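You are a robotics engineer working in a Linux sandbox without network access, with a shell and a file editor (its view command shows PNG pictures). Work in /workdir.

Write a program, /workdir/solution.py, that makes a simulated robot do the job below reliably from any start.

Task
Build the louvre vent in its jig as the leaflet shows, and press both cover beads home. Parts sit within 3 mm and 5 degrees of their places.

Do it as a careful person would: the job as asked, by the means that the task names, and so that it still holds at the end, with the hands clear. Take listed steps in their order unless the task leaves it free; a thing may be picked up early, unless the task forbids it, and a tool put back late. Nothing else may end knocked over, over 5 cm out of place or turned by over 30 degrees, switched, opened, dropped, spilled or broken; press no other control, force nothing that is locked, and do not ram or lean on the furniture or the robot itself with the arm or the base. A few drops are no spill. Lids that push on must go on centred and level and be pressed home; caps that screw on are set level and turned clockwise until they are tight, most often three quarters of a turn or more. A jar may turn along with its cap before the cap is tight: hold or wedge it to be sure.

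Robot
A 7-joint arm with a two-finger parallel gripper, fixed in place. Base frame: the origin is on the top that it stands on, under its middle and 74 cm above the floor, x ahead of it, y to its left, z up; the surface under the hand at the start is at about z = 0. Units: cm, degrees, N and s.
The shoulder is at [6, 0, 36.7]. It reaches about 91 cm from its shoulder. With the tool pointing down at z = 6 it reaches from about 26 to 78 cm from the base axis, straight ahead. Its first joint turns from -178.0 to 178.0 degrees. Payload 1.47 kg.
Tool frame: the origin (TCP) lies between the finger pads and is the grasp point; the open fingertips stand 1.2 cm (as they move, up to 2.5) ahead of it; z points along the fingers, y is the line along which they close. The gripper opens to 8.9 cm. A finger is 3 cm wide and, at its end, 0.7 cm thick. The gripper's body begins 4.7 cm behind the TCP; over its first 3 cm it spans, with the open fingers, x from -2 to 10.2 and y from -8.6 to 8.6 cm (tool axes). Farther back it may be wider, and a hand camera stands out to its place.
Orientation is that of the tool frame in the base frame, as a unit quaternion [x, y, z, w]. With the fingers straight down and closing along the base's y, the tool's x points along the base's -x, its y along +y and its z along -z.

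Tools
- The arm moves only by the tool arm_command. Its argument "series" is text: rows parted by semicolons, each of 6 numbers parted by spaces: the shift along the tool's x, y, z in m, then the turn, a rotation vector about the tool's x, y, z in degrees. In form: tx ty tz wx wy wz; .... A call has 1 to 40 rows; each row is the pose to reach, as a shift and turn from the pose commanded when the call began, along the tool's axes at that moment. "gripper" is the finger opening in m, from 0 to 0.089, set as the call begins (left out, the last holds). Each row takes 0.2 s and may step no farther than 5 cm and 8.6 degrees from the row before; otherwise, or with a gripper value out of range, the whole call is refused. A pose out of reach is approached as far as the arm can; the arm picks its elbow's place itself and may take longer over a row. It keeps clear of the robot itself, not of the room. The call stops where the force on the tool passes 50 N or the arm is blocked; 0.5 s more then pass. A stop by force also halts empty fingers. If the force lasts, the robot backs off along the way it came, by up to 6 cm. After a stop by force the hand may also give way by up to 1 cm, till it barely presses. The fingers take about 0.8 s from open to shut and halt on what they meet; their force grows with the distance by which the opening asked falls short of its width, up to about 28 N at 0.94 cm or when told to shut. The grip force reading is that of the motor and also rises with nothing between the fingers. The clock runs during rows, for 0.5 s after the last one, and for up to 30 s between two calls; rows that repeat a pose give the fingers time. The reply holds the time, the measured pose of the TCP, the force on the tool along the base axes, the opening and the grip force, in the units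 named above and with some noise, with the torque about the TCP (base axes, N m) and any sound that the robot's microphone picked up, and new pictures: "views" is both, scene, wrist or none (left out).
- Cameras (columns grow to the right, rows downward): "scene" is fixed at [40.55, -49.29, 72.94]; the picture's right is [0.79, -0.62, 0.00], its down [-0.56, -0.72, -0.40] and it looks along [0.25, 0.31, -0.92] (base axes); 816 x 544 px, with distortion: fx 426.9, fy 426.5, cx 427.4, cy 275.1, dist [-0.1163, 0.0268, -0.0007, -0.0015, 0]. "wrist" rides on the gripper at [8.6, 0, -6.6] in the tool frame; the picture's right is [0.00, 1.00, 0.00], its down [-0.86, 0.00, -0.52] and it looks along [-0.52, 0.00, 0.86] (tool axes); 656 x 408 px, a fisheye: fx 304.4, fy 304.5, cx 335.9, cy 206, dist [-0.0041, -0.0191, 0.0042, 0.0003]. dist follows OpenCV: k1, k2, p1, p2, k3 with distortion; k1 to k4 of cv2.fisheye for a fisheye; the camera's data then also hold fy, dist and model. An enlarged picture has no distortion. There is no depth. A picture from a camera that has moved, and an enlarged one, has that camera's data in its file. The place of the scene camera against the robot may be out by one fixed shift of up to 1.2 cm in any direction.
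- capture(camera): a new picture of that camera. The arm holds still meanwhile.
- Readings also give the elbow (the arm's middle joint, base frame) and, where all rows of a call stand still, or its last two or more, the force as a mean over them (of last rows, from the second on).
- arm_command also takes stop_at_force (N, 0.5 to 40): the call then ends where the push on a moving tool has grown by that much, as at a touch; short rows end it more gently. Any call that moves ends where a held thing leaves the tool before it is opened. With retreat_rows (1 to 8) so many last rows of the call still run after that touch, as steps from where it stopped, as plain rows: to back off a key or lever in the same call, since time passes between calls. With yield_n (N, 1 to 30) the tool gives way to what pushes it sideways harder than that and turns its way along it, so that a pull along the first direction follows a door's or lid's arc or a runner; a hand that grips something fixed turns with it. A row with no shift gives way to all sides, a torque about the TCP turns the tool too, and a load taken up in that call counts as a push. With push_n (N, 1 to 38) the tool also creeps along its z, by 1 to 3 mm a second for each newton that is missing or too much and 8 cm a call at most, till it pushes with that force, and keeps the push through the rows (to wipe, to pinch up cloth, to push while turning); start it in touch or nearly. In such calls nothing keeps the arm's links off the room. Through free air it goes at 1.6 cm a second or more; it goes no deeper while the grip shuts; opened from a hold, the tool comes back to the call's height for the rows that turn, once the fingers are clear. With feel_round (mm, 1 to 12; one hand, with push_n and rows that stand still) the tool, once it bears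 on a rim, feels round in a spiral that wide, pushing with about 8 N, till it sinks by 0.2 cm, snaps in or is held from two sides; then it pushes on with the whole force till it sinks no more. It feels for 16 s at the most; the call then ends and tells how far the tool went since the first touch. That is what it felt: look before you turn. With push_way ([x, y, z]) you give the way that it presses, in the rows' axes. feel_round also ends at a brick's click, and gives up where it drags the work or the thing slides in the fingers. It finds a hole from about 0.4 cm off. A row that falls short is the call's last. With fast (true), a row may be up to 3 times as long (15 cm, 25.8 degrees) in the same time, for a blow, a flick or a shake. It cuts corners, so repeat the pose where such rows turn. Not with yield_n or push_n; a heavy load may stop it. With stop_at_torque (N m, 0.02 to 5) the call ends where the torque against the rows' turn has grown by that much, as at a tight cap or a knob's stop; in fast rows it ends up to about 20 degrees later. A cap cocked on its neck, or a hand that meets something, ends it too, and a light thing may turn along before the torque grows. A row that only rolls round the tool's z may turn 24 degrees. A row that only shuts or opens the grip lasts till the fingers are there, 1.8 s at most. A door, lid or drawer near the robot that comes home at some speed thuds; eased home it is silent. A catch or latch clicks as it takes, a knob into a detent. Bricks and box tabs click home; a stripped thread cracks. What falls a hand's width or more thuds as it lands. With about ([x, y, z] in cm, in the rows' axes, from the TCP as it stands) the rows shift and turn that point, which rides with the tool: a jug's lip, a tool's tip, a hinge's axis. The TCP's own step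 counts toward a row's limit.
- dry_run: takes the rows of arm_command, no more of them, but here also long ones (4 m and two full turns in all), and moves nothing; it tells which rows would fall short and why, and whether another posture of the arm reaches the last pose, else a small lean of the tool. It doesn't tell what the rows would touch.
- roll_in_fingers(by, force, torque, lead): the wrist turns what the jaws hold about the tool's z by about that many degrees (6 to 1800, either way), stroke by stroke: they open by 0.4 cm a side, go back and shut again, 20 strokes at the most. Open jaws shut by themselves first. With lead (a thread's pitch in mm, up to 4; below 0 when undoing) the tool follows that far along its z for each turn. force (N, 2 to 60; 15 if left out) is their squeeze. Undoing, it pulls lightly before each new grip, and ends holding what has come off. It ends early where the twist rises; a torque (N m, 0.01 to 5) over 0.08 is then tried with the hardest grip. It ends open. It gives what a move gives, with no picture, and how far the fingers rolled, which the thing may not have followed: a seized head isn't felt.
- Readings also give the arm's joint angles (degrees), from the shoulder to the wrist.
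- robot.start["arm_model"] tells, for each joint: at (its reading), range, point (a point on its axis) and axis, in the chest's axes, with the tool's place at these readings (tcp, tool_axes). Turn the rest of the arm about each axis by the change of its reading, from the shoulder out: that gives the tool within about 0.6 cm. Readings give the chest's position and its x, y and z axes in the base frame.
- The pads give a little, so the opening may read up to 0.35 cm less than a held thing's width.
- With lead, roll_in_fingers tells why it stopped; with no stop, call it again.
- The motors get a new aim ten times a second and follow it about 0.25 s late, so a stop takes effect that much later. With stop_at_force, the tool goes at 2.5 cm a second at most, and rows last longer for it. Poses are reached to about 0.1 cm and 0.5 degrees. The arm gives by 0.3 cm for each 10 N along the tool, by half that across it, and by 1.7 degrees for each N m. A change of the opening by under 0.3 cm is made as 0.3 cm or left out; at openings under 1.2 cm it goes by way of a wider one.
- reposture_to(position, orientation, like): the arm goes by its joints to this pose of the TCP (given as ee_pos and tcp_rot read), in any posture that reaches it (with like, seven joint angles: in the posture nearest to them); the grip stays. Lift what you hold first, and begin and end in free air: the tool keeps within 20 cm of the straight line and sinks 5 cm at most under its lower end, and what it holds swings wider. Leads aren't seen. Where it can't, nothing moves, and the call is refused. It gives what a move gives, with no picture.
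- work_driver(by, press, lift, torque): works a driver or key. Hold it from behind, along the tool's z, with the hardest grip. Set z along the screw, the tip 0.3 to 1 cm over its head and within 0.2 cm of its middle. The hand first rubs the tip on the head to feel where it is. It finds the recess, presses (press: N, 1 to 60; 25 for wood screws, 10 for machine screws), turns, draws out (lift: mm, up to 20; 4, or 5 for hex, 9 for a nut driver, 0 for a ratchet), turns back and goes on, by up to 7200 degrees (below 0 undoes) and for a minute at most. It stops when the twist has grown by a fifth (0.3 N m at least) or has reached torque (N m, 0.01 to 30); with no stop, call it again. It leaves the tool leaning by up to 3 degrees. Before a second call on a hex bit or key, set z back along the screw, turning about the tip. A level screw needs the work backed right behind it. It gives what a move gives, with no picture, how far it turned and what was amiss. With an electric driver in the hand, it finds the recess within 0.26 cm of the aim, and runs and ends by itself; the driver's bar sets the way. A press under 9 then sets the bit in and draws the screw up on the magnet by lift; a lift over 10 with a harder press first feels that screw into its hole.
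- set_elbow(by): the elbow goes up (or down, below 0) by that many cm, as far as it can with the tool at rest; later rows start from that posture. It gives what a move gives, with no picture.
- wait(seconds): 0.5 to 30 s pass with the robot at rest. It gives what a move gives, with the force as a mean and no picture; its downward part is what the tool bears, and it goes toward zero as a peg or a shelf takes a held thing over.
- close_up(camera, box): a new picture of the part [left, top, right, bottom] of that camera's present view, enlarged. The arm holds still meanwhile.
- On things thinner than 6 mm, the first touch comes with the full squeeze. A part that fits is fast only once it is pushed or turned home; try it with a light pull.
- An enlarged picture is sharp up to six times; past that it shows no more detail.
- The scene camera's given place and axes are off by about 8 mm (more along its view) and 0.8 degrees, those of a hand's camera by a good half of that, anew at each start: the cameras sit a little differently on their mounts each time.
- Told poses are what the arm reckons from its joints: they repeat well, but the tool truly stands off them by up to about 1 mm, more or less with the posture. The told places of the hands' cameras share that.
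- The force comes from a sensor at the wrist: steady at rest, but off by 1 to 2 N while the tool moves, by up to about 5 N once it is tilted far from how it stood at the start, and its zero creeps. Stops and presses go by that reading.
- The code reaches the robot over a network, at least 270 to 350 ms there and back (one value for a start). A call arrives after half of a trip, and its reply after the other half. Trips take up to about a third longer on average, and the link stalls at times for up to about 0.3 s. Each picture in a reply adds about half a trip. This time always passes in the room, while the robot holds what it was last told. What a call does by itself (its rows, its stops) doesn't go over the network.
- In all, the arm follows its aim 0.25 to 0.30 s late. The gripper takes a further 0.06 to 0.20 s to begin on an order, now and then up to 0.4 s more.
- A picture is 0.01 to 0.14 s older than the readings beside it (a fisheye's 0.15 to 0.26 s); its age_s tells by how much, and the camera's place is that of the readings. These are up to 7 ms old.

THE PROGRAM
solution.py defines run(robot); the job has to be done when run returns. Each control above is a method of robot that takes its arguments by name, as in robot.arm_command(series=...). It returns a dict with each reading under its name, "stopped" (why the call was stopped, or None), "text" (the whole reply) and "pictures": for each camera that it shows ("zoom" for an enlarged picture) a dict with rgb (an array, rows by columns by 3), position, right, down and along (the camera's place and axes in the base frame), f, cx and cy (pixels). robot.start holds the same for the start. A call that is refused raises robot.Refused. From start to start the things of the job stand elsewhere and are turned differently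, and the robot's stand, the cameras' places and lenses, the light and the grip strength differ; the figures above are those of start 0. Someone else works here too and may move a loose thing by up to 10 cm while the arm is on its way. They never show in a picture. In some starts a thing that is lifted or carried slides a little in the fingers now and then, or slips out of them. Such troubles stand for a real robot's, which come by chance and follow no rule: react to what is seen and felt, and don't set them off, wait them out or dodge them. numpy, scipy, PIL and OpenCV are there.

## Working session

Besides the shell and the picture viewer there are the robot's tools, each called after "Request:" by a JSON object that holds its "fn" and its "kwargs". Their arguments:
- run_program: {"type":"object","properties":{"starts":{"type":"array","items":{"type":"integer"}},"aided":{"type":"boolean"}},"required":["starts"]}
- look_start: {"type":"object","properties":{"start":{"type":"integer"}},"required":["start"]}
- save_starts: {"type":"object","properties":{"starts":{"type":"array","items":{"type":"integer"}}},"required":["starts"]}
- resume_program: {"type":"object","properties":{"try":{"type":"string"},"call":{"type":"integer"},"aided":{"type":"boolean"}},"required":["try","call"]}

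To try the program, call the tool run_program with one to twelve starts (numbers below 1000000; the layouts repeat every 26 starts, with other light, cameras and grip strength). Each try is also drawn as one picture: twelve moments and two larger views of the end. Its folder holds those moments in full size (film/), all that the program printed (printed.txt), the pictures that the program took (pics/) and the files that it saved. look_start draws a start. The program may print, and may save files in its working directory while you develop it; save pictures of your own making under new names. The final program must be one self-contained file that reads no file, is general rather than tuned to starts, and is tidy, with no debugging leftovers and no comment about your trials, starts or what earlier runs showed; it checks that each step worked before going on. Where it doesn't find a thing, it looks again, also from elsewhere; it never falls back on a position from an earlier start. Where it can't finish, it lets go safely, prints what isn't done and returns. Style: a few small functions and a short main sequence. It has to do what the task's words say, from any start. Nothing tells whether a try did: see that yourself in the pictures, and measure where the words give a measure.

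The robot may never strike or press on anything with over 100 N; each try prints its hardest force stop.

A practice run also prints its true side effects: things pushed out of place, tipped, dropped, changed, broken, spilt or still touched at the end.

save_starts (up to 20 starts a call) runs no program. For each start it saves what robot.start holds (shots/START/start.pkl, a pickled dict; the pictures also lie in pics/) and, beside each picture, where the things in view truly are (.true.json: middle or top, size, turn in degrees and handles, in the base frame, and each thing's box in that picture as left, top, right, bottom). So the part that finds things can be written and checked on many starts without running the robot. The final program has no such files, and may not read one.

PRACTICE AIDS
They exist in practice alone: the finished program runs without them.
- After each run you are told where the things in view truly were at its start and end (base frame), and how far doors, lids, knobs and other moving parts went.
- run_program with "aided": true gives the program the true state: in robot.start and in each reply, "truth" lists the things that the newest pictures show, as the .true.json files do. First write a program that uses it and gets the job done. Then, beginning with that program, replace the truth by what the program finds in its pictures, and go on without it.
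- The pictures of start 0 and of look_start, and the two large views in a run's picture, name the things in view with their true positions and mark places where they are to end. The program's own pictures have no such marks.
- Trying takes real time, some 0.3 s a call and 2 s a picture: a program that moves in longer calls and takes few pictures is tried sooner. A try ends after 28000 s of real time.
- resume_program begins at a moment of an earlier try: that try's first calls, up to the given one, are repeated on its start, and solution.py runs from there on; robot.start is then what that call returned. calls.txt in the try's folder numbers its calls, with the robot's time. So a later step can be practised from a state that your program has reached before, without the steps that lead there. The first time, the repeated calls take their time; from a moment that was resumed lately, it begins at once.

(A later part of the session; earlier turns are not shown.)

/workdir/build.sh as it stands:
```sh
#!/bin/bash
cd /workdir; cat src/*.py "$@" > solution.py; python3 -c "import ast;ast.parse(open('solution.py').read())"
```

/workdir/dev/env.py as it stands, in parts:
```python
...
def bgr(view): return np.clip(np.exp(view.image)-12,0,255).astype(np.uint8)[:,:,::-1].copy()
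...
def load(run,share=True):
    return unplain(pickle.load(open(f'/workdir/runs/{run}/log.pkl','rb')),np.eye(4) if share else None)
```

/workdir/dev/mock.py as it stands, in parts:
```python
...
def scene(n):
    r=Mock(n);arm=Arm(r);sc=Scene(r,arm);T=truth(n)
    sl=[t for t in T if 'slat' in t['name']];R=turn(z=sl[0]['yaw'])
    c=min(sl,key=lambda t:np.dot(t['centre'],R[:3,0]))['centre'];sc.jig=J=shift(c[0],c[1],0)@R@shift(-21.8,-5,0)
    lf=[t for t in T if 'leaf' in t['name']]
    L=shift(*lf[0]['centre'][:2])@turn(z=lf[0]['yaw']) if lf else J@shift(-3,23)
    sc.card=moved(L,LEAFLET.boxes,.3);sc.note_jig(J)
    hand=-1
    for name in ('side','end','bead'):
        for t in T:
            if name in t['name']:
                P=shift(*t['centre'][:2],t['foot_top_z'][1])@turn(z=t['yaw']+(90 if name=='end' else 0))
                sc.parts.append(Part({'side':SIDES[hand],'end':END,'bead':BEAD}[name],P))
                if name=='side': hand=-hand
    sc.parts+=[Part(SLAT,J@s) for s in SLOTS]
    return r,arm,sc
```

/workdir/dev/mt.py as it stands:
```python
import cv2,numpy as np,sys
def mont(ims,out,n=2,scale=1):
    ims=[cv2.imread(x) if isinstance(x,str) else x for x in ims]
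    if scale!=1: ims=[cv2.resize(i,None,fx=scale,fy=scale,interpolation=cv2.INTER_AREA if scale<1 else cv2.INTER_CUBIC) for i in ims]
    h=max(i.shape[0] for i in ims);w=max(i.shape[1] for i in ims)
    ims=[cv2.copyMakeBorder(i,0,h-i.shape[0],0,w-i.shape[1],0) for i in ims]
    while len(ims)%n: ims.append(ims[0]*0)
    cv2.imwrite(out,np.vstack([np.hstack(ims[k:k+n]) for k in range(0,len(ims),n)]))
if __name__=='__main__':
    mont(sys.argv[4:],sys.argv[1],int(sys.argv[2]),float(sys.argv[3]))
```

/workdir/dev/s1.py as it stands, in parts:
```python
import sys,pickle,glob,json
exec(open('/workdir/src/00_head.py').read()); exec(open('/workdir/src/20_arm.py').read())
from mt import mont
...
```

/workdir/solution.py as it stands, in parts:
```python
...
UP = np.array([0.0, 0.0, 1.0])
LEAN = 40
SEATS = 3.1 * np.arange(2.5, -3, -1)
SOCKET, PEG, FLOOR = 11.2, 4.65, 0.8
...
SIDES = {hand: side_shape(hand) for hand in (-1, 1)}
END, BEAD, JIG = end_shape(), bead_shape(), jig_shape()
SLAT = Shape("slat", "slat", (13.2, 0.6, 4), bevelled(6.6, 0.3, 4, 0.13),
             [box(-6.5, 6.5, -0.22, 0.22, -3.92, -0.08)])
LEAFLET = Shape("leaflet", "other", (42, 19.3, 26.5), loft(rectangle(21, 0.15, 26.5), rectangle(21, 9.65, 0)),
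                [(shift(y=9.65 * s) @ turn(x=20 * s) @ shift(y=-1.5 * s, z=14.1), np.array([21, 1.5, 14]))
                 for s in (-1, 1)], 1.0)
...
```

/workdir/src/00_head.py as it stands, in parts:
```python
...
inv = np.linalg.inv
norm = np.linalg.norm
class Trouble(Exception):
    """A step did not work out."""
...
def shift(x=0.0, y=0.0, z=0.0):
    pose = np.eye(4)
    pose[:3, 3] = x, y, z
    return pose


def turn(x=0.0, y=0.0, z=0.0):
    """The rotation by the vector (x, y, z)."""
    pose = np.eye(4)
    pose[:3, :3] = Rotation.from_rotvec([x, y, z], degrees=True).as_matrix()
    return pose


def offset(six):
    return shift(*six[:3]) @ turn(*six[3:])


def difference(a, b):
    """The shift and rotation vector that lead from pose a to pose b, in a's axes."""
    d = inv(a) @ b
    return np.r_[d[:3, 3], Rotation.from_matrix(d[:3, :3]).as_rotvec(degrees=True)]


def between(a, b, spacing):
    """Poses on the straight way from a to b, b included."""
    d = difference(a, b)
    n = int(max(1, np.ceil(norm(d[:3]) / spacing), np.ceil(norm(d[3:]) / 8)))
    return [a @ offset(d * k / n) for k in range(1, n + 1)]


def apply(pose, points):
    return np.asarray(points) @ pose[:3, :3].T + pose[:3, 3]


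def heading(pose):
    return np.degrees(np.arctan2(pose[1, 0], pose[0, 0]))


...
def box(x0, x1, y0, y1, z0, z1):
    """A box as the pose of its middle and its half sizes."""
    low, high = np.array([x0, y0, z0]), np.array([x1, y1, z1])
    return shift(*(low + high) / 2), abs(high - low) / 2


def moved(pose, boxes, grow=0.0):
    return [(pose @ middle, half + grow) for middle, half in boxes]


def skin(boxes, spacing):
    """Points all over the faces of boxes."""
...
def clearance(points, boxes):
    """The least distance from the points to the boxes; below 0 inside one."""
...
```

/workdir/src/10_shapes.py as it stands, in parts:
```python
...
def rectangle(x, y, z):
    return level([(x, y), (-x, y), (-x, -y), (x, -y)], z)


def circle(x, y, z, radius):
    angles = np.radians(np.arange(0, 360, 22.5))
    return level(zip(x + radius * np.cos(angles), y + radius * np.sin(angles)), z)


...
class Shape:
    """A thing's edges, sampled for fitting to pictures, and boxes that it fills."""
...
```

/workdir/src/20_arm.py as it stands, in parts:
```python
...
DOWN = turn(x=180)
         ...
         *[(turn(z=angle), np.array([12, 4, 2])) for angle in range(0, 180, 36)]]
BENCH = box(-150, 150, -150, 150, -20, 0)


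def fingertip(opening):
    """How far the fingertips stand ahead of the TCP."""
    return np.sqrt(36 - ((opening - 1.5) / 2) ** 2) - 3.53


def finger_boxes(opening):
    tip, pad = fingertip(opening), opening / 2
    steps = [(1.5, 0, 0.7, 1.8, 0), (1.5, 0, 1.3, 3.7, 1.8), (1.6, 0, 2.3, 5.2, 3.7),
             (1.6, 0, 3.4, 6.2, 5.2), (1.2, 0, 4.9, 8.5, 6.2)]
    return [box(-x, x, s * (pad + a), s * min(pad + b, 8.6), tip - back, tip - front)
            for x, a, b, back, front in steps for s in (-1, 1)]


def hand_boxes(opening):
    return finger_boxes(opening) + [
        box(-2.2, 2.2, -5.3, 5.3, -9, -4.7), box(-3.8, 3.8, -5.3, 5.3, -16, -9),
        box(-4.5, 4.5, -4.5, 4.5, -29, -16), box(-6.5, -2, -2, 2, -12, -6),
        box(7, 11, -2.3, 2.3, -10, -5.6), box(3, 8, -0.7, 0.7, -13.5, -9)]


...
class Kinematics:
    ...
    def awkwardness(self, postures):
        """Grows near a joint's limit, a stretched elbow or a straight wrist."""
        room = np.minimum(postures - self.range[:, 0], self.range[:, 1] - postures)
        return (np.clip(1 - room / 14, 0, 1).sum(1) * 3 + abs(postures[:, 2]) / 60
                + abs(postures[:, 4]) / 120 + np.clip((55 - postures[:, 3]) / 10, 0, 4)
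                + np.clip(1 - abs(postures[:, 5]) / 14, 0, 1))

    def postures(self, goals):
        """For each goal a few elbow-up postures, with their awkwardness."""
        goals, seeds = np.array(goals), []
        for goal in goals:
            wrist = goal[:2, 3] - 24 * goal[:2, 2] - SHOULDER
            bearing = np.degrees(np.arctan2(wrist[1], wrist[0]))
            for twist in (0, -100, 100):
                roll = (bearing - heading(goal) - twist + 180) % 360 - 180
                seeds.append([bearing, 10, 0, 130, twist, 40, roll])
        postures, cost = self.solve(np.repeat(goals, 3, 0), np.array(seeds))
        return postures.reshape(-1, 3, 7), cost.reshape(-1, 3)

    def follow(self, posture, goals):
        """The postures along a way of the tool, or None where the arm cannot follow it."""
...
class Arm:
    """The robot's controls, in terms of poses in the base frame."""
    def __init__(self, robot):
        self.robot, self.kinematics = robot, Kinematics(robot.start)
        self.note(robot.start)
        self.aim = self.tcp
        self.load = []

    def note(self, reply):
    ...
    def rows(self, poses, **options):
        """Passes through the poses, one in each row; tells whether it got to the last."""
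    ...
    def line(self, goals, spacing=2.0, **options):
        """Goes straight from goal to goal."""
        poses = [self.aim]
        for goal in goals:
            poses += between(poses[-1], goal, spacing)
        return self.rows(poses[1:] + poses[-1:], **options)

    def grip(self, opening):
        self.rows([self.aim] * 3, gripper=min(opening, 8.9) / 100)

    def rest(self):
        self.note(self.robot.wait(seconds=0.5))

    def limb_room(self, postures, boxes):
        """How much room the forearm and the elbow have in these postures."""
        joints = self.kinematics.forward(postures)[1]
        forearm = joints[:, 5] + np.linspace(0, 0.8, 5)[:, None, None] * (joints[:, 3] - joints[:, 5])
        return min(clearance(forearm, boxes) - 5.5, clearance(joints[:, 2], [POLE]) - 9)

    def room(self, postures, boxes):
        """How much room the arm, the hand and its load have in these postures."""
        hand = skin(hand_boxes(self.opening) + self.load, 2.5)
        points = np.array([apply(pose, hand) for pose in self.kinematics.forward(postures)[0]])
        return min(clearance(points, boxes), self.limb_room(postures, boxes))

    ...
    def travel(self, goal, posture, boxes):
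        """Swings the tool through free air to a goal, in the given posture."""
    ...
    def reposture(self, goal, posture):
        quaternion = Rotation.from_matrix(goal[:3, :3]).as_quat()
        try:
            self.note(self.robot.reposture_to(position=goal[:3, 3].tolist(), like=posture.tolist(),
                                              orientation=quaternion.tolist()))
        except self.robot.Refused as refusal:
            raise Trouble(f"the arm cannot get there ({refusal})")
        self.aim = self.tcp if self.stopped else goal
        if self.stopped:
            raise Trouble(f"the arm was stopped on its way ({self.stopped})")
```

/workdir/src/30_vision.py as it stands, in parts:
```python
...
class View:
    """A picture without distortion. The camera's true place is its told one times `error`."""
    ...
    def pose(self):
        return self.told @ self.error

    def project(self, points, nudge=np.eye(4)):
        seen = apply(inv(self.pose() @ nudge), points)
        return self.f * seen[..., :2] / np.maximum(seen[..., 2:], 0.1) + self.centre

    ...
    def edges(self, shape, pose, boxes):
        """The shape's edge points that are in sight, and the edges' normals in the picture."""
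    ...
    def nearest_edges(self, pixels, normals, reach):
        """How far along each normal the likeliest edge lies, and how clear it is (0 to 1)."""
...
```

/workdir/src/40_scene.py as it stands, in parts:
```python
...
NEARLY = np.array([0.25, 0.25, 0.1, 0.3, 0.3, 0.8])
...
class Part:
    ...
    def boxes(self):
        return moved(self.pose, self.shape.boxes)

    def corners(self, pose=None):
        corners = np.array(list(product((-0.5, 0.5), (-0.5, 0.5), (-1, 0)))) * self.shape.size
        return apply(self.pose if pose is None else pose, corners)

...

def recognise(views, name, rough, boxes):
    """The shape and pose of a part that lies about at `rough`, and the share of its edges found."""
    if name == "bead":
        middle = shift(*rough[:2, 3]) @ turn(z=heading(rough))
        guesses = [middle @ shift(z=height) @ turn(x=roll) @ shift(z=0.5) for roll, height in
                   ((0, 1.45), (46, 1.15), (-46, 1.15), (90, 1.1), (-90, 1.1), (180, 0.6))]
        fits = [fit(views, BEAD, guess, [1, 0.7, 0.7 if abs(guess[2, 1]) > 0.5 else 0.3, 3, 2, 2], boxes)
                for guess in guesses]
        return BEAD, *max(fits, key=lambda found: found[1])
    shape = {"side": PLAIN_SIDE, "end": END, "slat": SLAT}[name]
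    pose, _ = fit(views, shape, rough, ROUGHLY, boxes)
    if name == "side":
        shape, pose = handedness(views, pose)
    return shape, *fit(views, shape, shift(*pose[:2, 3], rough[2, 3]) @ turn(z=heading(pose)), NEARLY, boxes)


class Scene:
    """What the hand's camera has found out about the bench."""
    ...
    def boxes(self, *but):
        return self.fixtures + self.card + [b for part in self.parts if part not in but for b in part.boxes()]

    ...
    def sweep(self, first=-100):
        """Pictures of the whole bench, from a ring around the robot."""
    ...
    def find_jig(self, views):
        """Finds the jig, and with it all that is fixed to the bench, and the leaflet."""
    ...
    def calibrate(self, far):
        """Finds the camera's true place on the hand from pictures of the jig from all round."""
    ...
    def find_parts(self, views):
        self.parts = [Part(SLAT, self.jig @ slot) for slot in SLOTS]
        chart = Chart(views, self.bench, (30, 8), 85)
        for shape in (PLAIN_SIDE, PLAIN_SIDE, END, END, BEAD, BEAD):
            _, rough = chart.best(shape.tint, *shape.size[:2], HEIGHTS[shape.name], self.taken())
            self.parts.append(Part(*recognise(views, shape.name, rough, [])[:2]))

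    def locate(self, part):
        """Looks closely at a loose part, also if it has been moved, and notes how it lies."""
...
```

```bash
cd /workdir && python3 - <<'E'
import re
p='src/20_arm.py';s=open(p).read()
s=s.replace('''        self.aim = self.tcp
        self.load = []
''','''        self.aim, self.trim, self.load = self.tcp, np.eye(4), []
''')
s=s.replace('''        """Goes straight from goal to goal."""
        poses = [self.aim]
        for goal in goals:
            poses += between(poses[-1], goal, spacing)
        return self.rows(poses[1:] + poses[-1:], **options)
''','''        """Goes straight from goal to goal."""
        poses = path([self.aim] + [goal @ self.trim for goal in goals], spacing)
        return self.rows(poses[1:] + poses[-1:], **options)

    def move(self, *goals):
        if not self.line(goals):
            raise Trouble(f"the hand was stopped ({self.stopped})")

    def touch(self, goal, force=6, spacing=0.3):
        """Feels its way to a goal; tells how far short of it the tool has stayed."""
        self.line([goal], spacing, stop_at_force=force)
        return norm(difference(self.tcp, goal)[:3]) if self.stopped else 0.0

    def settle(self, goal):
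        """Comes down to a pose very exactly. The arm's sag there is kept in `trim`."""
        for _ in range(4):
            self.move(shift(z=0.4) @ goal, goal)
            self.rest()
            miss = difference(self.tcp, goal)
            self.trim = self.trim @ offset(miss)
            if norm(miss[:3]) < 0.025 and norm(miss[3:]) < 0.15:
                break
''')
s=s.replace('''        self.aim = self.tcp if self.stopped else goal
        if self.stopped:
            raise Trouble(f"the arm was stopped on''','''        self.aim, self.trim = self.tcp if self.stopped else goal, np.eye(4)
        if self.stopped:
            raise Trouble(f"the arm was stopped on''')
open(p,'w').write(s)
p='src/00_head.py';s=open(p).read()
s=s.replace('''def between(a, b, spacing):
    """Poses on the straight way from a to b, b included."""
    d = difference(a, b)
    n = int(max(1, np.ceil(norm(d[:3]) / spacing), np.ceil(norm(d[3:]) / 8)))
    return [a @ offset(d * k / n) for k in range(1, n + 1)]
''','''def path(poses, spacing=2.0):
    """The poses with others filled in on the straight ways between them."""
    filled = [poses[0]]
    for a, b in zip(poses, poses[1:]):
        d = difference(a, b)
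        n = int(max(1, np.ceil(norm(d[:3]) / spacing), np.ceil(norm(d[3:]) / 8)))
        filled += [a @ offset(d * k / n) for k in range(1, n + 1)]
    return filled
''')
open(p,'w').write(s)
E
cat > src/50_plan.py <<'E'


# ---------------------------------------------------------------- planning

# For each kind of part: how deep the fingers reach down it, the best place of the grip
# along it (toward the camera), and the places that may be used.
GRIPS = {"side": (1.9, 0, (-6, -3, 0, 3, 6)), "end": (1.9, 1, (-3.5, -1, 1, 3.5)),
         "slat": (1.1, 1, (-4.5, -3, -1, 1, 3, 4.5)), "bead": (0.9, PEG, (-7.5, -PEG, 0, PEG, 7.5))}
CARRY_HEIGHT = 11.5


def grasps(shape):
    """Ways to hold a part, as the tool's pose in the part's frame, with a penalty for each."""
    depth, best, places = GRIPS[shape.name]
    for flip, along, pitch in product((0, 180), places, range(-45, 46, 15)):
        tip = shift(along, 0, (1.5 if shape is BEAD else 0.5) * abs(np.sin(np.radians(pitch))) - depth)
        grasp = turn(z=flip) @ tip @ DOWN @ turn(y=pitch) @ shift(z=-fingertip(shape.size[1]))
        yield grasp, abs(along - best) / 4 + (pitch / 25) ** 2


def raised(pose, part):
    """The part's pose lifted to the carrying height."""
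    return shift(z=max(0, CARRY_HEIGHT - part.corners(pose)[:, 2].min())) @ pose


def exits(part, boxes):
    """Ways for a part from where it lies to the carrying height: straight up, or out sideways first."""
    low = shift(z=2.1) @ part.pose
    ways = [[low, raised(low, part)]]
    for distance, angle in product((3, 6, 9, 13), range(0, 360, 45)):
        out = shift(*apply(turn(z=heading(low) + angle), [distance, 0, 0])) @ low
        ways.append([low, out, raised(out, part)])
    points = skin(part.shape.boxes, 1.0)
    for way in ways:
        if clearance(np.array([apply(p, points) for p in path(way, 1.0)]), boxes) > 0.3:
            yield [part.pose] + way


class Plan:
    """How to take a part, and the way on which it gets to its place.

    `entry` lists the part's poses on the way in, the last being its place. The part's own
    frame may be exchanged for any of `spins`, in which it looks the same.
    """

    def __init__(self, arm, scene, part, entry, spins):
        self.arm, self.part, self.boxes = arm, part, scene.boxes(part)
        self.entry = [raised(entry[0], part)] + entry
        options = [(spin, grasp, penalty) for spin in spins for grasp, penalty in grasps(part.shape)]
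        picks, pick_costs = arm.kinematics.postures([part.pose @ spin @ grasp for spin, grasp, _ in options])
        places, place_costs = arm.kinematics.postures([entry[-1] @ grasp for _, grasp, _ in options])
        costs = pick_costs[:, 0] + place_costs[:, 0] + [penalty for _, _, penalty in options]
        ways = list(islice(exits(part, self.boxes), 4))
        for k in np.argsort(costs)[:np.isfinite(costs).sum()]:
            (self.spin, self.grasp, _), self.cost = options[k], costs[k]
            self.place_posture = self.passable(self.entry[::-1], self.grasp, places[k], 0.35, 0)
            if self.place_posture is not None and self.can_pick(picks[k], ways):
                return
        raise Trouble(f"no way to hold the {part.name} suits both where it lies and its place")

    def can_pick(self, postures, ways):
        grasp, approach = self.spin @ self.grasp, [self.part.pose, shift(z=8) @ self.part.pose]
        for self.gap in (0.7, 0.35):
            self.pick_posture = self.passable(approach, grasp, postures, self.gap, 0.25)
            if self.pick_posture is not None:
                for self.exit in ways:
                    if self.passable(self.exit, grasp, [self.pick_posture], 0, 0.25) is not None:
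                        return True
        return False

    def passable(self, way, grasp, postures, gap, margin):
        """The arm's posture at the end of a way of the part, or None if the hand cannot go that way."""
        opening, poses = self.part.shape.size[1] + 2 * gap, [pose @ grasp for pose in path(way)]
        points = np.vstack([skin(finger_boxes(opening), 0.8), skin(BODY, 1.6)])
        if any(clearance(apply(pose, points), self.boxes) < margin for pose in poses):
            return None
        for posture in postures:
            followed = self.arm.kinematics.follow(posture, poses)
            if followed is not None and self.arm.limb_room(followed, self.boxes) > 0.5:
                return followed[-1]


# ---------------------------------------------------------------- where the parts belong

class Place:
    """A part's place in the vent. It is reached from `sight`, then along its own -z by `travel`."""

    def __init__(self, pose, travel, aside, mates):
        self.pose, self.travel, self.aside, self.mates = pose, travel, aside, mates

    def entry(self, short=0.0):
        hover = self.pose @ shift(z=self.travel)
        return [shift(*self.aside) @ hover, hover, self.pose @ shift(z=short)]


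def spanning(sides, x, z):
    """The frame midway between the two sides at (x, z), with its y from the near to the far one."""
    near, far = (apply(side.pose, [x, 0, z]) for side in sides)
    return shift(*(near + far) / 2) @ turn(z=np.degrees(np.arctan2(near[0] - far[0], far[1] - near[1])))


def side_place(jig, side):
    hand = 1 if side.shape is SIDES[1] else -1
    return Place(jig.pose @ shift(0, -7.1 * hand, FLOOR + 4), 1.5, 4.5 * hand * jig.pose[:3, 1], [jig])


def end_place(sides, x):
    return Place(spanning(sides, x, 0) @ turn(z=90), 4.4, -5 * np.sign(x) * sides[0].pose[:3, 0], sides)


def slat_place(sides, x):
    return Place(spanning(sides, x, -1.83) @ turn(y=LEAN) @ shift(z=2) @ turn(z=90), 5.1, UP, sides)


def bead_place(side):
    hand = 1 if side.shape is SIDES[1] else -1
    return Place(side.pose @ shift(z=1), 1.05, 4.5 * hand * side.pose[:3, 1], [side])
E
python3 - <<'E'
p='/workdir/src/20_arm.py';s=open(p).read()
s=s.replace('''def hand_boxes(opening):
    return finger_boxes(opening) + [
        box(-2.2, 2.2, -5.3, 5.3, -9, -4.7), box(-3.8, 3.8, -5.3, 5.3, -16, -9),
        box(-4.5, 4.5, -4.5, 4.5, -29, -16), box(-6.5, -2, -2, 2, -12, -6),
        box(7, 11, -2.3, 2.3, -10, -5.6), box(3, 8, -0.7, 0.7, -13.5, -9)]
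''','''def hand_boxes(opening):
    return finger_boxes(opening) + BODY
''')
s=s.replace('''BENCH = box(-150, 150, -150, 150, -20, 0)
''','''BENCH = box(-150, 150, -150, 150, -20, 0)
BODY = [box(-2.2, 2.2, -5.3, 5.3, -9, -4.7), box(-3.8, 3.8, -5.3, 5.3, -16, -9),
        box(-4.5, 4.5, -4.5, 4.5, -29, -16), box(-6.5, -2, -2, 2, -12, -6),
        box(7, 11, -2.3, 2.3, -10, -5.6), box(3, 8, -0.7, 0.7, -13.5, -9)]
''')
s=s.replace('''        """For each goal a few elbow-up postures, with their awkwardness."""''','''        """For each goal a few elbow-up postures with their awkwardness, the handiest first."""''')
s=s.replace('''        return postures.reshape(-1, 3, 7), cost.reshape(-1, 3)
''','''        order = cost.reshape(-1, 3).argsort(1) + 3 * np.arange(len(goals))[:, None]
        return postures[order], cost[order]
''')
open(p,'w').write(s)
E
cd dev && sed -i 's/sc.note_jig(J)/sc.note_jig(J)/' mock.py && cat > p1.py <<'E'
from mock import *
SP=(np.eye(4),turn(z=180))
def desc(pl):
    G=pl.grasp;fl=G[0,0]>0
    return f"{pl.part.name[:2]}:{pl.cost:.1f}"+(f"(p{np.degrees(np.arcsin(G[2,0])):.0f} J5 {pl.pick_posture[4]:.0f}/{pl.place_posture[4]:.0f})" if pl.cost>2 else '')+('g' if pl.gap<.5 else '')+('x' if len(pl.exit)>3 else '')
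for n in map(int,sys.argv[1:]):
    r,arm,sc=scene(n);t0=time.time();J=Part(JIG,sc.jig);out=f'{n}:'
    P=lambda name:[p for p in sc.parts if p.name==name]
    def do(part,place,alt=SP,short=0):
        global out
        try: pl=Plan(arm,sc,part,place.entry(short),alt);out+=' '+desc(pl)
        except Trouble: out+=f' {part.name}:FAIL'
        part.pose=place.pose
    for s in P('side'): do(s,side_place(J,s),SP[:1])
    sides=sorted(P('side'),key=lambda s:s.shape is SIDES[-1])
    for e,x in zip(P('end'),(SOCKET,-SOCKET)): do(e,end_place(sides,x))
    for s,x in zip(P('slat'),SEATS): do(s,slat_place(sides,x),short=2.9*(x==SEATS[0]))
    for b,s in zip(P('bead'),sides): do(b,bead_place(s))
    print(out,f'{time.time()-t0:.0f}s',flush=True)
E
export OMP_NUM_THREADS=1 OPENBLAS_NUM_THREADS=1; (python3 p1.py $(seq 0 12) > /tmp/a.txt 2>&1 &  python3 p1.py $(seq 13 25) > /tmp/b.txt 2>&1; wait); cat /tmp/a.txt /tmp/b.txt
```

```text
0: si:2.1(p-30 J5 20/33)x si:1.1 en:0.7 end:FAIL sl:0.3 sl:0.3 sl:0.3 sl:0.4 sl:0.4 sl:0.5 be:0.8 be:0.0 4s
1: si:1.1x si:2.3(p0 J5 0/171) en:0.6 en:0.8 sl:0.6 sl:0.6 sl:0.5 sl:0.6 sl:0.6 sl:0.7 be:3.6(p0 J5 0/-161) be:0.3 5s
2: si:0.5 si:1.4 en:0.6 en:0.3 sl:0.4 sl:0.5 sl:0.6 sl:0.6 sl:0.7 sl:0.7 be:1.9 be:0.0 5s
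3: si:1.0x si:2.9(p0 J5 0/-167) en:0.6 en:0.8 sl:0.5 sl:0.4 sl:0.5 sl:0.6 sl:0.6 sl:0.7 be:2.4(p-30 J5 26/37) be:0.9 5s
4: si:0.7 si:1.4 en:0.7 en:0.3 sl:0.4 sl:0.5 sl:0.6 sl:0.6 sl:0.7 sl:0.7 be:1.3 be:0.0 4s
5: si:0.9 si:1.4 en:0.4 en:0.4 sl:0.3 sl:0.3 sl:0.3 sl:0.4 sl:0.4 sl:0.5 be:0.8 be:0.0 3s
6: si:1.0 si:1.3 en:0.7 en:0.7 sl:0.3 sl:0.4 sl:0.4 sl:0.5 sl:0.5 sl:0.6 be:1.8 be:0.0 4s
7: si:0.7 si:1.9x en:0.3 en:0.5 sl:0.2 sl:0.3 sl:0.3 sl:0.3 sl:0.3 sl:0.3 be:0.5 be:0.0 4s
8: si:0.9x si:1.9x en:0.6 en:0.5 sl:0.2 sl:0.3 sl:0.3 sl:0.3 sl:0.3 sl:0.4 be:1.8 be:0.1 4s
9: si:1.0 si:1.3 end:FAIL en:2.4(p-30 J5 26/7) sl:0.3 sl:0.4 sl:0.5 sl:0.5 sl:0.6 sl:0.7 be:1.8 be:0.0 14s
10: si:1.1x si:3.6(p-30 J5 22/26) en:0.9 en:1.8 sl:0.3 sl:0.3 sl:0.4 sl:0.5 sl:0.5 sl:0.6 be:2.6(p-30 J5 13/27) be:0.3 5s
11: si:3.4(p15 J5 3/17)g si:0.9 en:1.0 en:0.4 sl:0.2 sl:0.3 sl:0.3 sl:0.3 sl:0.4 sl:0.4 be:0.7 be:0.4 5s
12: si:0.7 si:1.3x en:0.0 en:0.5 sl:0.2 sl:0.2 sl:0.2 sl:0.3 sl:0.3 sl:0.7 be:0.1 be:0.0 4s
13: si:1.6x si:1.1 en:1.0 en:0.4 sl:0.3 sl:0.3 sl:0.3 sl:0.4 sl:0.4 sl:0.5 be:0.8 be:0.0 4s
14: si:1.8x si:1.2 en:0.7 en:0.7 sl:0.3 sl:0.4 sl:0.4 sl:0.5 sl:0.5 sl:0.6 be:1.8 be:0.0 4s
15: si:1.6x si:2.5(p0 J5 -0/166) en:0.6 en:0.6 sl:0.3 sl:0.3 sl:0.4 sl:0.5 sl:0.5 sl:0.6 be:3.6(p0 J5 0/162) be:0.3 5s
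16: si:0.8 si:1.0 en:0.7 en:0.6 sl:0.3 sl:0.3 sl:0.3 sl:0.4 sl:0.4 sl:0.5 be:0.8 be:0.0 4s
17: si:0.7 si:0.9x en:0.0 en:0.6 sl:0.2 sl:0.3 sl:0.3 sl:0.3 sl:0.3 sl:0.3 be:0.4 be:0.0 4s
18: si:1.1x si:2.0(p0 J5 0/171) en:1.4 en:0.7 sl:0.6 sl:0.6 sl:0.5 sl:0.6 sl:0.6 sl:0.7 be:3.6(p0 J5 0/-161) be:0.3 5s
19: si:1.0 si:1.3 en:0.5 en:0.5 sl:0.3 sl:0.4 sl:0.4 sl:0.5 sl:0.5 sl:0.6 be:1.8 be:0.0 4s
20: si:0.9 si:0.6 en:0.0 en:0.5 sl:0.2 sl:0.2 sl:0.2 sl:0.3 sl:0.3 sl:0.7 be:0.1 be:0.0 4s
21: si:0.7 si:0.6 en:0.0 en:0.1 sl:0.2 sl:0.2 sl:0.6 sl:2.0(p-15 J5 12/9) slat:FAIL slat:FAIL be:0.0g be:0.2 3s
22: si:0.6 si:0.8 en:0.0 en:0.1 sl:0.2 sl:0.2 sl:0.6 sl:1.8 slat:FAIL slat:FAIL be:0.2 be:0.0 4s
23: si:0.0 si:0.0 en:5.3(p30 J5 -38/-66)x en:0.0 sl:1.2 sl:1.5 sl:1.0 sl:0.8 sl:0.7 sl:0.6 bead:FAIL bead:FAIL 7s
24: si:0.8 si:0.9 en:0.1 en:0.4 sl:0.2 sl:0.3 sl:0.3 sl:0.3 sl:0.4 sl:0.4 be:1.4 be:0.0 4s
25: si:2.2(p-15 J5 -11/13) si:0.6x end:FAIL en:0.5 sl:0.2 sl:0.2 sl:0.2 sl:0.3 sl:0.3 sl:0.7 be:0.1 be:0.0 5s
```

```bash
cd /workdir && python3 - <<'E'
p='src/40_scene.py';s=open(p).read()
s=s.replace('''def recognise(views''','''def joined(parts, frame):
    """The parts as one rigid shape in a frame."""
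    shape = Shape("group", None, JIG.size, [], [b for part in parts for b in moved(inv(frame), part.boxes())])
    poses = [inv(frame) @ part.pose for part in parts]
    shape.samples = np.vstack([part.shape.samples @ pose[:3, :3].T + np.outer([1, 0, 0, 0], pose[:3, 3])
                               for part, pose in zip(parts, poses)])
    return shape


def recognise(views''')
open(p,'w').write(s)
E
cat > src/60_work.py <<'E'


# ---------------------------------------------------------------- handling the parts

IN_HAND = np.array([0.2, 0.06, 0.1, 0.3, 0.6, 0.3])
EITHER_WAY = [np.eye(4), turn(z=180)]


class Fitter:
    """Takes parts and puts them in their places."""

    def __init__(self, arm, scene):
        self.arm, self.scene, self.part, self.held = arm, scene, None, None

    def pick(self, part, plan):
        arm, scene, width = self.arm, self.scene, part.shape.size[1]
        arm.grip(width + 2 * plan.gap)
        arm.travel(shift(z=8) @ part.pose @ plan.spin @ plan.grasp, plan.pick_posture, scene.boxes())
        pose, share = fit([scene.look(part.corners())], part.shape, part.pose, NEARLY, scene.boxes(part))
        if share < 0.55:
            raise Trouble(f"the {part.name} is no longer where it was")
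        part.pose = shift(*pose[:2, 3], part.pose[2, 3]) @ turn(z=heading(pose) - heading(part.pose)) @ shift(*-part.pose[:3, 3]) @ part.pose
        goal = part.pose @ plan.spin @ plan.grasp
        arm.settle(shift(z=4) @ goal)
        if arm.touch(goal, spacing=0.4) > 0.3:
            arm.move(shift(z=8) @ goal)
            raise Trouble(f"the fingers met something beside the {part.name}")
        arm.grip(0)
        if not -0.45 < arm.opening - width < 0.15:
            arm.grip(width + 2 * plan.gap)
            arm.move(shift(z=8) @ goal)
            raise Trouble(f"the fingers did not close on the {part.name}")
        self.part, self.held = part, inv(plan.grasp)
        arm.load = moved(self.held, part.shape.boxes)
        arm.move(*[pose @ inv(plan.exit[0]) @ goal for pose in plan.exit[1:]])
        self.check_grip()

    def check_grip(self):
        if self.arm.opening < self.part.shape.size[1] - 0.45:
            raise Trouble(f"the {self.part.name} has slipped out of the fingers")

    def sight(self, place):
        """Looks at the held part and at its place in one picture; gives the place as seen."""
        arm, scene, part = self.arm, self.scene, self.part
        view = scene.look()
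        pose, share = fit([view], part.shape, arm.tcp @ self.held, IN_HAND)
        self.held = inv(arm.tcp) @ pose
        others = [b for other in scene.parts if other not in place.mates + [part] for b in other.boxes()]
        seat, found = fit([view], joined(place.mates, place.pose), place.pose, [0.12, 0.12, 0.12, 0.2, 0.2, 0.2],
                          others + moved(pose, part.shape.boxes))
        if min(share, found) < 0.4:
            raise Trouble(f"the {part.name} and its place are not clear in the picture")
        return seat

    def insert(self, plan, place, short):
        arm, part = self.arm, self.part
        arm.travel(plan.entry[0] @ plan.grasp, plan.place_posture, self.scene.boxes(part))
        self.check_grip()
        arm.move(plan.entry[1] @ plan.grasp)
        arm.rest()
        self.check_grip()
        seat = self.sight(place)
        hover = seat @ shift(z=place.travel) @ inv(self.held)
        arm.settle(hover)
        left = arm.touch(seat @ shift(z=short) @ inv(self.held), spacing=0.2)
        print("   left", round(left, 2), arm.force, arm.stopped)
        part.pose, part.built_in = place.pose, True
        arm.grip(part.shape.size[1] + 0.7)
        arm.load, self.part = [], None
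        arm.move(arm.tcp @ shift(z=-5))

    def build_in(self, part, place, short=0.0):
        plan = Plan(self.arm, self.scene, part, place.entry(short), EITHER_WAY[:1 + (part.name != "side")])
        self.pick(part, plan)
        self.insert(plan, place, short)
E
cat > dev/t_dbg.py <<'E'


# ---- dev only
import pickle, time, traceback
np.set_printoptions(precision=2, suppress=True, linewidth=170)
FITS=[]
_fit=fit
def fit(views,shape,guess,spread,boxes=(),camera_spread=()):
    pose,share=_fit(views,shape,guess,spread,boxes,camera_spread)
    if DBG['on']:
        print(f"  fit {shape.name} v{[v.n for v in views]} {share:.2f} d={difference(guess,pose)}")
        FITS.append(dict(views=[v.n for v in views],shape=shape.name,samples=shape.samples if shape.name=='group' else None,sboxes=shape.boxes,
                         hand=1 if shape is SIDES[1] else -1 if shape is SIDES[-1] else 0,guess=guess,spread=spread,boxes=list(boxes),pose=pose,share=share))
    return pose,share
DBG={'on':False}
VIEWS=[]
_look=Scene.look
def look(self,*a,**k):
    v=_look(self,*a,**k);v.n=len(VIEWS);v.tcp=self.arm.tcp;v.opening=self.arm.opening;VIEWS.append(v);return v
Scene.look=look
def dump(**more):
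    out=[]
    for v in VIEWS:
        d=dict(v.__dict__);d['image']=cv2.imencode('.png',np.clip((d['image']-2.4)/3.3*65535,0,65535).astype(np.uint16)&0xffc0)[1];out.append(d)
    pickle.dump(dict(views=out,fits=FITS,**more),open('log.pkl','wb'))
E
cat > dev/t_a.py <<'E'
def run(robot):
    arm=Arm(robot);sc=Scene(robot,arm);F=Fitter(arm,sc)
    try:
        V=sc.sweep();sc.find_jig(V);sc.find_parts(V);sc.calibrate(V);sc.find_parts(V)
        print('jig',sc.jig[:3,3],heading(sc.jig),'err',difference(np.eye(4),sc.error))
        DBG['on']=True
        P=lambda name:[p for p in sc.parts if p.name==name]
        J=Part(JIG,sc.jig)
        for s in P('side'):
            sc.locate(s);F.build_in(s,side_place(J,s))
        sides=sorted(P('side'),key=lambda s:s.shape is SIDES[-1])
        def survey():
            vs=[]
            for x in (8,-8):
                vs.append(sc.view(apply(sc.jig@shift(x),rectangle(7,9,4.7)),12,sides))
            for s in sides:
                s.pose,_=fit(vs,s.shape,s.pose,[.1,.1,.05,.2,.1,.3],sc.boxes(s)[len(sc.fixtures):]+J.boxes())
                print('side in jig',difference(sc.jig,s.pose))
            print('jig',difference(sc.jig,fit(vs,JIG,sc.jig,[.1,.1,.05,.2,.1,.3],sc.boxes()[len(sc.fixtures):])[0]))
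        survey()
        for e,x in zip(P('end'),(SOCKET,-SOCKET)):
            sc.locate(e);F.build_in(e,end_place(sides,x))
        survey()
        for s,x in zip(P('slat'),SEATS):
            F.build_in(s,slat_place(sides,x),2.9*(x==SEATS[0]))
        survey()
        for b,s in zip(P('bead'),sides):
            sc.locate(b);F.build_in(b,bead_place(s))
        survey()
    except Exception:
        traceback.print_exc(file=__import__('sys').stdout)
    dump(jig=sc.jig)
E
./build.sh dev/t_dbg.py dev/t_a.py
```

```text
(no output)
```

Request:
{"fn": "run_program", "kwargs": {"starts": [24]}}

```text
start 24: the program ran to its end; ended at 646 s after 381 calls; force stops 0; side effects: none; picture: runs/014_start24/film.png
truly, at the start (base frame, cm): louvre slat middle [40.0, -34.3, 2.5], turned -90.0 degrees; louvre slat middle [40.0, -37.8, 2.5], turned -90.0 degrees; louvre slat middle [40.0, -41.3, 2.5], turned -90.0 degrees; louvre slat middle [40.0, -44.8, 2.5], turned -90.0 degrees; louvre slat middle [40.0, -48.3, 2.5], turned -90.0 degrees; louvre slat middle [40.0, -51.8, 2.5], turned -90.0 degrees; louvre side middle [28.4, 6.0, 2.0], turned -11.0 degrees; louvre end middle [23.4, -42.4, 2.0], turned -35.0 degrees; louvre side middle [30.6, 12.4, 2.0], turned 0.0 degrees; louvre end middle [9.7, -43.7, 2.0], turned 21.0 degrees; cover bead middle [38.9, 20.5, 1.2], turned -6.0 degrees; cover bead middle [40.0, 26.7, 1.2], turned 0.0 degrees; leaflet middle [57.5, -5.1, 13.3], turned -87.0 degrees
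truly, at the end (base frame, cm): louvre slat middle [35.0, -21.4, 4.5], turned -91.0 degrees; louvre slat middle [34.5, -19.3, 5.3], turned -94.0 degrees; louvre slat middle [34.7, -17.8, 5.6], turned -96.0 degrees; louvre slat middle [33.9, -13.7, 3.7], turned -178.0 degrees; louvre slat middle [34.6, -10.2, 3.9], turned -161.0 degrees; louvre slat middle [34.8, -5.9, 4.8], turned 87.0 degrees; louvre side middle [27.9, -12.4, 3.3], turned -90.0 degrees; louvre end middle [35.0, -23.6, 3.1], turned 90.0 degrees; louvre side middle [42.1, -12.5, 2.8], turned -90.0 degrees; louvre end middle [35.0, -1.2, 4.0], turned 90.0 degrees; cover bead middle [38.9, 20.5, 1.2], turned -6.0 degrees; cover bead middle [40.0, 26.7, 1.2], turned 0.0 degrees; leaflet middle [57.5, -5.1, 13.3], turned -87.0 degrees
-0.5 -0.5] stopped in row 4: the force on the tool changed by as much as was asked; the commanded pose now lies on the row's line, as far along as the tool got
  fit slat v[36] 0.86 d=[ 0.05  0.11  0.04 -0.08  0.01  0.04]
  fit slat v[37] 0.81 d=[-0.03  0.11 -0.02 -0.08  0.09  0.02]
  fit group v[37] 0.59 d=[ 0.03  0.06 -0.07 -0.04  0.01  0.04]
   left 4.87 [-0.3 -0.3 -0.6] stopped in row 5: the force on the tool changed by as much as was asked; the commanded pose now lies on the row's line, as far along as the tool got
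  fit slat v[38] 0.87 d=[ 0.03  0.1   0.03 -0.07 -0.01  0.05]
  fit slat v[39] 0.78 d=[ 0.    0.12 -0.01 -0.05  0.11  0.03]
  fit group v[39] 0.45 d=[ 0.05  0.07 -0.05 -0.06  0.01  0.04]
   left 4.52 [1.2 1.5 3. ] stopped in row 7: the force on the tool changed by as much as was asked; the commanded pose now lies on the row's line, as far along as the tool got
  fit slat v[40] 0.82 d=[ 0.02  0.11  0.02 -0.07  0.01  0.05]
  fit slat v[41] 0.84 d=[-0.2   0.02  0.02  0.11 -0.1   0.09]
  fit group v[41] 0.64 d=[ 0.03  0.01 -0.   -0.04 -0.09 -0.1 ]
   left 3.63 [-0.4 -0.8 -0.6] stopped in row 11: the force on the tool changed by as much as was asked; the commanded pose now lies on the row's line, as far along as the tool got
  fit side v[42, 43] 0.48 d=[ 0.23 -0.07  0.03 -0.01  0.07  0.84]
side in jig [-0.04 -7.54  4.8  -0.05  0.14  1.72]
  fit side v[42, 43] 0.84 d=[ 0.01  0.02  0.02  0.    0.01 -0.19]
side in jig [-0.01  7.1   4.87  0.05  0.04 -0.14]
  fit jig v[42, 43] 0.80 d=[ 0.02  0.   -0.03  0.01  0.04 -0.06]
jig [ 0.02  0.   -0.03  0.01  0.04 -0.06]
  fit bead v[44] 0.59 d=[ 0.09 -0.08  0.32  8.8   0.61  0.15]
  fit bead v[44] 0.68 d=[ 0.07  0.9   0.7  -5.29  0.18 -0.08]
  fit bead v[44] 0.65 d=[ 0.09 -0.19  0.04  3.06  0.31  0.57]
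  fit bead v[44] 0.66 d=[-0.23 -0.81  0.49 -0.85  0.09 -0.19]
  fit bead v[44] 0.62 d=[-0.26  0.85 -0.47 -0.3  -0.03  0.02]
  fit bead v[44] 0.71 d=[-0.13 -0.18 -0.74  1.75 -0.02  0.01]
Traceback (most recent call last):
  File "solution.py", line 1091, in run
    sc.locate(b);F.build_in(b,bead_place(s))
                 ~~~~~~~~~~^^^^^^^^^^^^^^^^^
  File "solution.py", line 1036, in build_in
    plan = Plan(self.arm, self.scene, part, place.entry(short), EITHER_WAY[:1 + (part.name != "side")])
  File "solution.py", line 905, in __init__
    raise Trouble(f"no way to hold the {part.name} suits both where it lies and its place")
<run_path>.Trouble: no way to hold the bead suits both where it lies and its place
```

```bash
cd /workdir && cut -c1-110 runs/014_start24/printed.txt | head -70
```

```text
jig [ 34.88 -12.47   0.  ] -89.99076453255327 err [-0.15 -0.09  0.62 -0.02 -0.27 -0.11]
  fit side v[14] 0.95 d=[-0.1   0.    0.09 -0.   -0.03 -0.09]
  fit side v[14] 0.97 d=[ 0.04 -0.    0.08  0.02  0.06  0.01]
  fit side v[15] 0.96 d=[ 0.03 -0.01  0.02  0.01 -0.13 -0.07]
  fit side v[16] 0.78 d=[-0.1  -0.14 -0.03 -0.    0.24  0.18]
  fit group v[16] 0.85 d=[-0.04 -0.03  0.03 -0.01  0.04  0.11]
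   left 0.47 [-0.9  2.   1.5] stopped in row 8: the force on the tool changed by as much as was asked; the com
  fit side v[17] 0.95 d=[-0.04  0.03  0.11  0.    0.02 -0.14]
  fit side v[17] 0.95 d=[ 0.    0.    0.09 -0.03  0.06  0.01]
  fit side v[18] 0.96 d=[ 0.    0.01  0.03 -0.02 -0.16 -0.05]
  fit side v[19] 0.77 d=[ 0.14 -0.12  0.05 -0.03 -0.6   0.25]
  fit group v[19] 0.90 d=[-0.05 -0.06 -0.01 -0.12 -0.04 -0.  ]
   left 0.69 [-0.6 -0.6  0.9] stopped in row 7: the force on the tool changed by as much as was asked; the com
  fit side v[20, 21] 0.47 d=[-0.25 -0.19  0.03 -0.01 -0.01 -0.11]
side in jig [-0.25 -7.29  4.73 -0.01 -0.01 -0.11]
  fit side v[20, 21] 0.88 d=[-0.05 -0.01  0.09  0.05  0.03 -0.03]
side in jig [-0.05  7.09  4.79  0.05  0.03 -0.03]
  fit jig v[20, 21] 0.91 d=[-0.03  0.01 -0.05  0.05  0.04  0.05]
jig [-0.03  0.01 -0.05  0.05  0.04  0.05]
  fit end v[22] 0.97 d=[-0.02  0.13 -0.05  0.02 -0.04  0.24]
  fit end v[22] 0.97 d=[-0.   -0.   -0.05  0.05 -0.03 -0.01]
  fit end v[23] 0.97 d=[ 0.05  0.01  0.02 -0.13  0.03  0.05]
  fit end v[24] 0.96 d=[-0.19  0.01  0.05  0.11 -0.17  0.1 ]
  fit group v[24] 0.72 d=[-0.01 -0.04  0.07  0.06  0.04  0.06]
   left 1.73 [ 0.   0.2 -1.6] stopped in row 17: the force on the tool changed by as much as was asked; the co
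  fit end v[25] 0.98 d=[ 0.06  0.08  0.05 -0.07  0.09 -0.04]
  fit end v[25] 0.98 d=[ 0.    0.    0.05 -0.05  0.02  0.01]
  fit end v[26] 0.97 d=[ 0.08 -0.02 -0.04 -0.01 -0.03 -0.  ]
  fit end v[27] 0.94 d=[ 0.01  0.    0.08  0.13  0.63 -0.08]
  fit group v[27] 0.80 d=[ 0.03 -0.03  0.13 -0.01  0.24 -0.08]
   left 2.95 [-0.1 -0.8 -0.8] stopped in row 10: the force on the tool changed by as much as was asked; the co
  fit side v[28, 29] 0.62 d=[-0.02 -0.18  0.04 -0.03  0.07  0.99]
side in jig [-0.27 -7.47  4.77 -0.04  0.06  0.88]
  fit side v[28, 29] 0.96 d=[ 0.03 -0.01  0.06 -0.    0.    0.08]
side in jig [-0.02  7.08  4.85  0.04  0.03  0.04]
  fit jig v[28, 29] 0.93 d=[ 0.01 -0.   -0.04  0.09 -0.    0.05]
jig [ 0.01 -0.   -0.04  0.09 -0.    0.05]
  fit slat v[30] 0.85 d=[ 0.04  0.11  0.03 -0.08  0.    0.07]
  fit slat v[31] 0.80 d=[ 0.02  0.11 -0.   -0.06  0.1   0.02]
  fit group v[31] 0.69 d=[ 0.24  0.08 -0.16 -0.08  0.12  0.16]
   left 0.51 [-0.4 -0.6 -1.1] stopped in row 13: the force on the tool changed by as much as was asked; the co
  fit slat v[32] 0.83 d=[ 0.02  0.1   0.02 -0.09  0.01  0.05]
  fit slat v[33] 0.83 d=[-0.01  0.1   0.02 -0.06 -0.02 -0.06]
  fit group v[33] 0.62 d=[-0.02  0.03  0.   -0.07 -0.    0.03]
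   left 4.74 [-0.5 -0.5 -1. ] stopped in row 5: the force on the tool changed by as much as was asked; the com
  fit slat v[34] 0.85 d=[ 0.01  0.1   0.03 -0.08  0.    0.05]
  fit slat v[35] 0.77 d=[ 0.06  0.11 -0.   -0.1   0.    0.05]
  fit group v[35] 0.56 d=[-0.02  0.06 -0.05 -0.03 -0.01 -0.02]
   left 4.97 [-0.5 -0.5 -0.5] stopped in row 4: the force on the tool changed by as much as was asked; the com
  fit slat v[36] 0.86 d=[ 0.05  0.11  0.04 -0.08  0.01  0.04]
  fit slat v[37] 0.81 d=[-0.03  0.11 -0.02 -0.08  0.09  0.02]
  fit group v[37] 0.59 d=[ 0.03  0.06 -0.07 -0.04  0.01  0.04]
   left 4.87 [-0.3 -0.3 -0.6] stopped in row 5: the force on the tool changed by as much as was asked; the com
  fit slat v[38] 0.87 d=[ 0.03  0.1   0.03 -0.07 -0.01  0.05]
  fit slat v[39] 0.78 d=[ 0.    0.12 -0.01 -0.05  0.11  0.03]
  fit group v[39] 0.45 d=[ 0.05  0.07 -0.05 -0.06  0.01  0.04]
   left 4.52 [1.2 1.5 3. ] stopped in row 7: the force on the tool changed by as much as was asked; the comman
  fit slat v[40] 0.82 d=[ 0.02  0.11  0.02 -0.07  0.01  0.05]
  fit slat v[41] 0.84 d=[-0.2   0.02  0.02  0.11 -0.1   0.09]
  fit group v[41] 0.64 d=[ 0.03  0.01 -0.   -0.04 -0.09 -0.1 ]
   left 3.63 [-0.4 -0.8 -0.6] stopped in row 11: the force on the tool changed by as much as was asked; the co
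  fit side v[42, 43] 0.48 d=[ 0.23 -0.07  0.03 -0.01  0.07  0.84]
side in jig [-0.04 -7.54  4.8  -0.05  0.14  1.72]
  fit side v[42, 43] 0.84 d=[ 0.01  0.02  0.02  0.    0.01 -0.19]
side in jig [-0.01  7.1   4.87  0.05  0.04 -0.14]
  fit jig v[42, 43] 0.80 d=[ 0.02  0.   -0.03  0.01  0.04 -0.06]
jig [ 0.02  0.   -0.03  0.01  0.04 -0.06]
  fit bead v[44] 0.59 d=[ 0.09 -0.08  0.32  8.8   0.61  0.15]
  fit bead v[44] 0.68 d=[ 0.07  0.9   0.7  -5.29  0.18 -0.08]
  fit bead v[44] 0.65 d=[ 0.09 -0.19  0.04  3.06  0.31  0.57]
```

View /workdir/runs/014_start24/film.png

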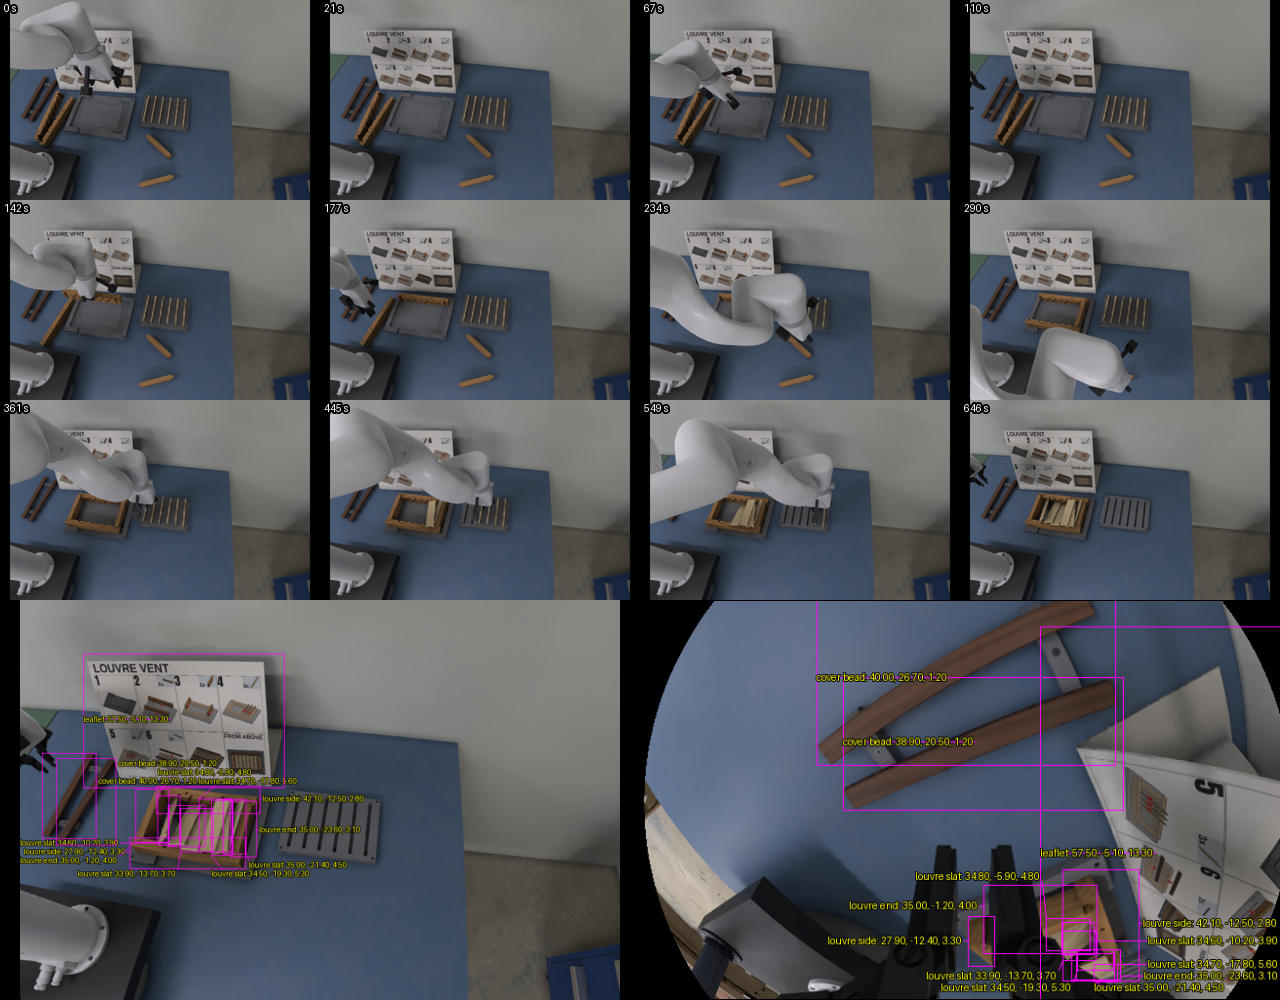

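```bash
cd /workdir/dev && cat >> env.py <<'E'
def log(run):
    f=glob.glob(f'/workdir/runs/{run}*/log.pkl')[0];L=pickle.load(open(f,'rb'));V=[]
    for d in L['views']:
        v=View.__new__(View);v.__dict__.update(d)
        v.image=cv2.imdecode(d['image'],cv2.IMREAD_UNCHANGED).astype(np.float32)/65535*3.3+2.4;V.append(v)
    L['views']=V
    for f in L['fits']:
        if f['shape']=='group':
            s=Shape('group',None,JIG.size,[],f['sboxes']);s.samples=f['samples']
        else: s={'side':SIDES.get(f['hand'],PLAIN_SIDE),'end':END,'bead':BEAD,'slat':SLAT,'jig':JIG,'leaflet':LEAFLET}[f['shape']]
        f['S']=s;f['V']=[V[k] for k in f['views']]
    return L
def over(L,n,scale=1,last=None):
    v=L['views'][n];fs=[f for f in L['fits'] if n in f['views']]
    if last: fs=fs[-last:]
    im=cv2.resize(bgr(v),None,fx=scale,fy=scale,interpolation=cv2.INTER_CUBIC)
    for f in fs:
        pts,nn=v.edges(f['S'],f['pose'],f['boxes'])
        if not len(pts): continue
        px=v.project(apply(f['pose'],pts));gap,cl=v.nearest_edges(px,nn,1.5)
        for p,g,c in zip(px,gap,cl):
            q=(p+.5)*scale-.5
            cv2.circle(im,(int(q[0]*16),int(q[1]*16)),12,(0,255,0) if c>.15 and abs(g)<1.5 else (0,0,255),-1,cv2.LINE_AA,4)
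    cv2.putText(im,str(n),(5,20),0,.7,(0,255,255),2)
    return im
E
cat > ov.py <<'E'
from env import *
L=log(sys.argv[1]);sc=float(sys.argv[2])
mont([over(L,int(n),sc) for n in sys.argv[3:]],'/workdir/pics/m.png',2)
E
python3 ov.py 014 1.1 19 24 20 33
```

```text
(no output)
```

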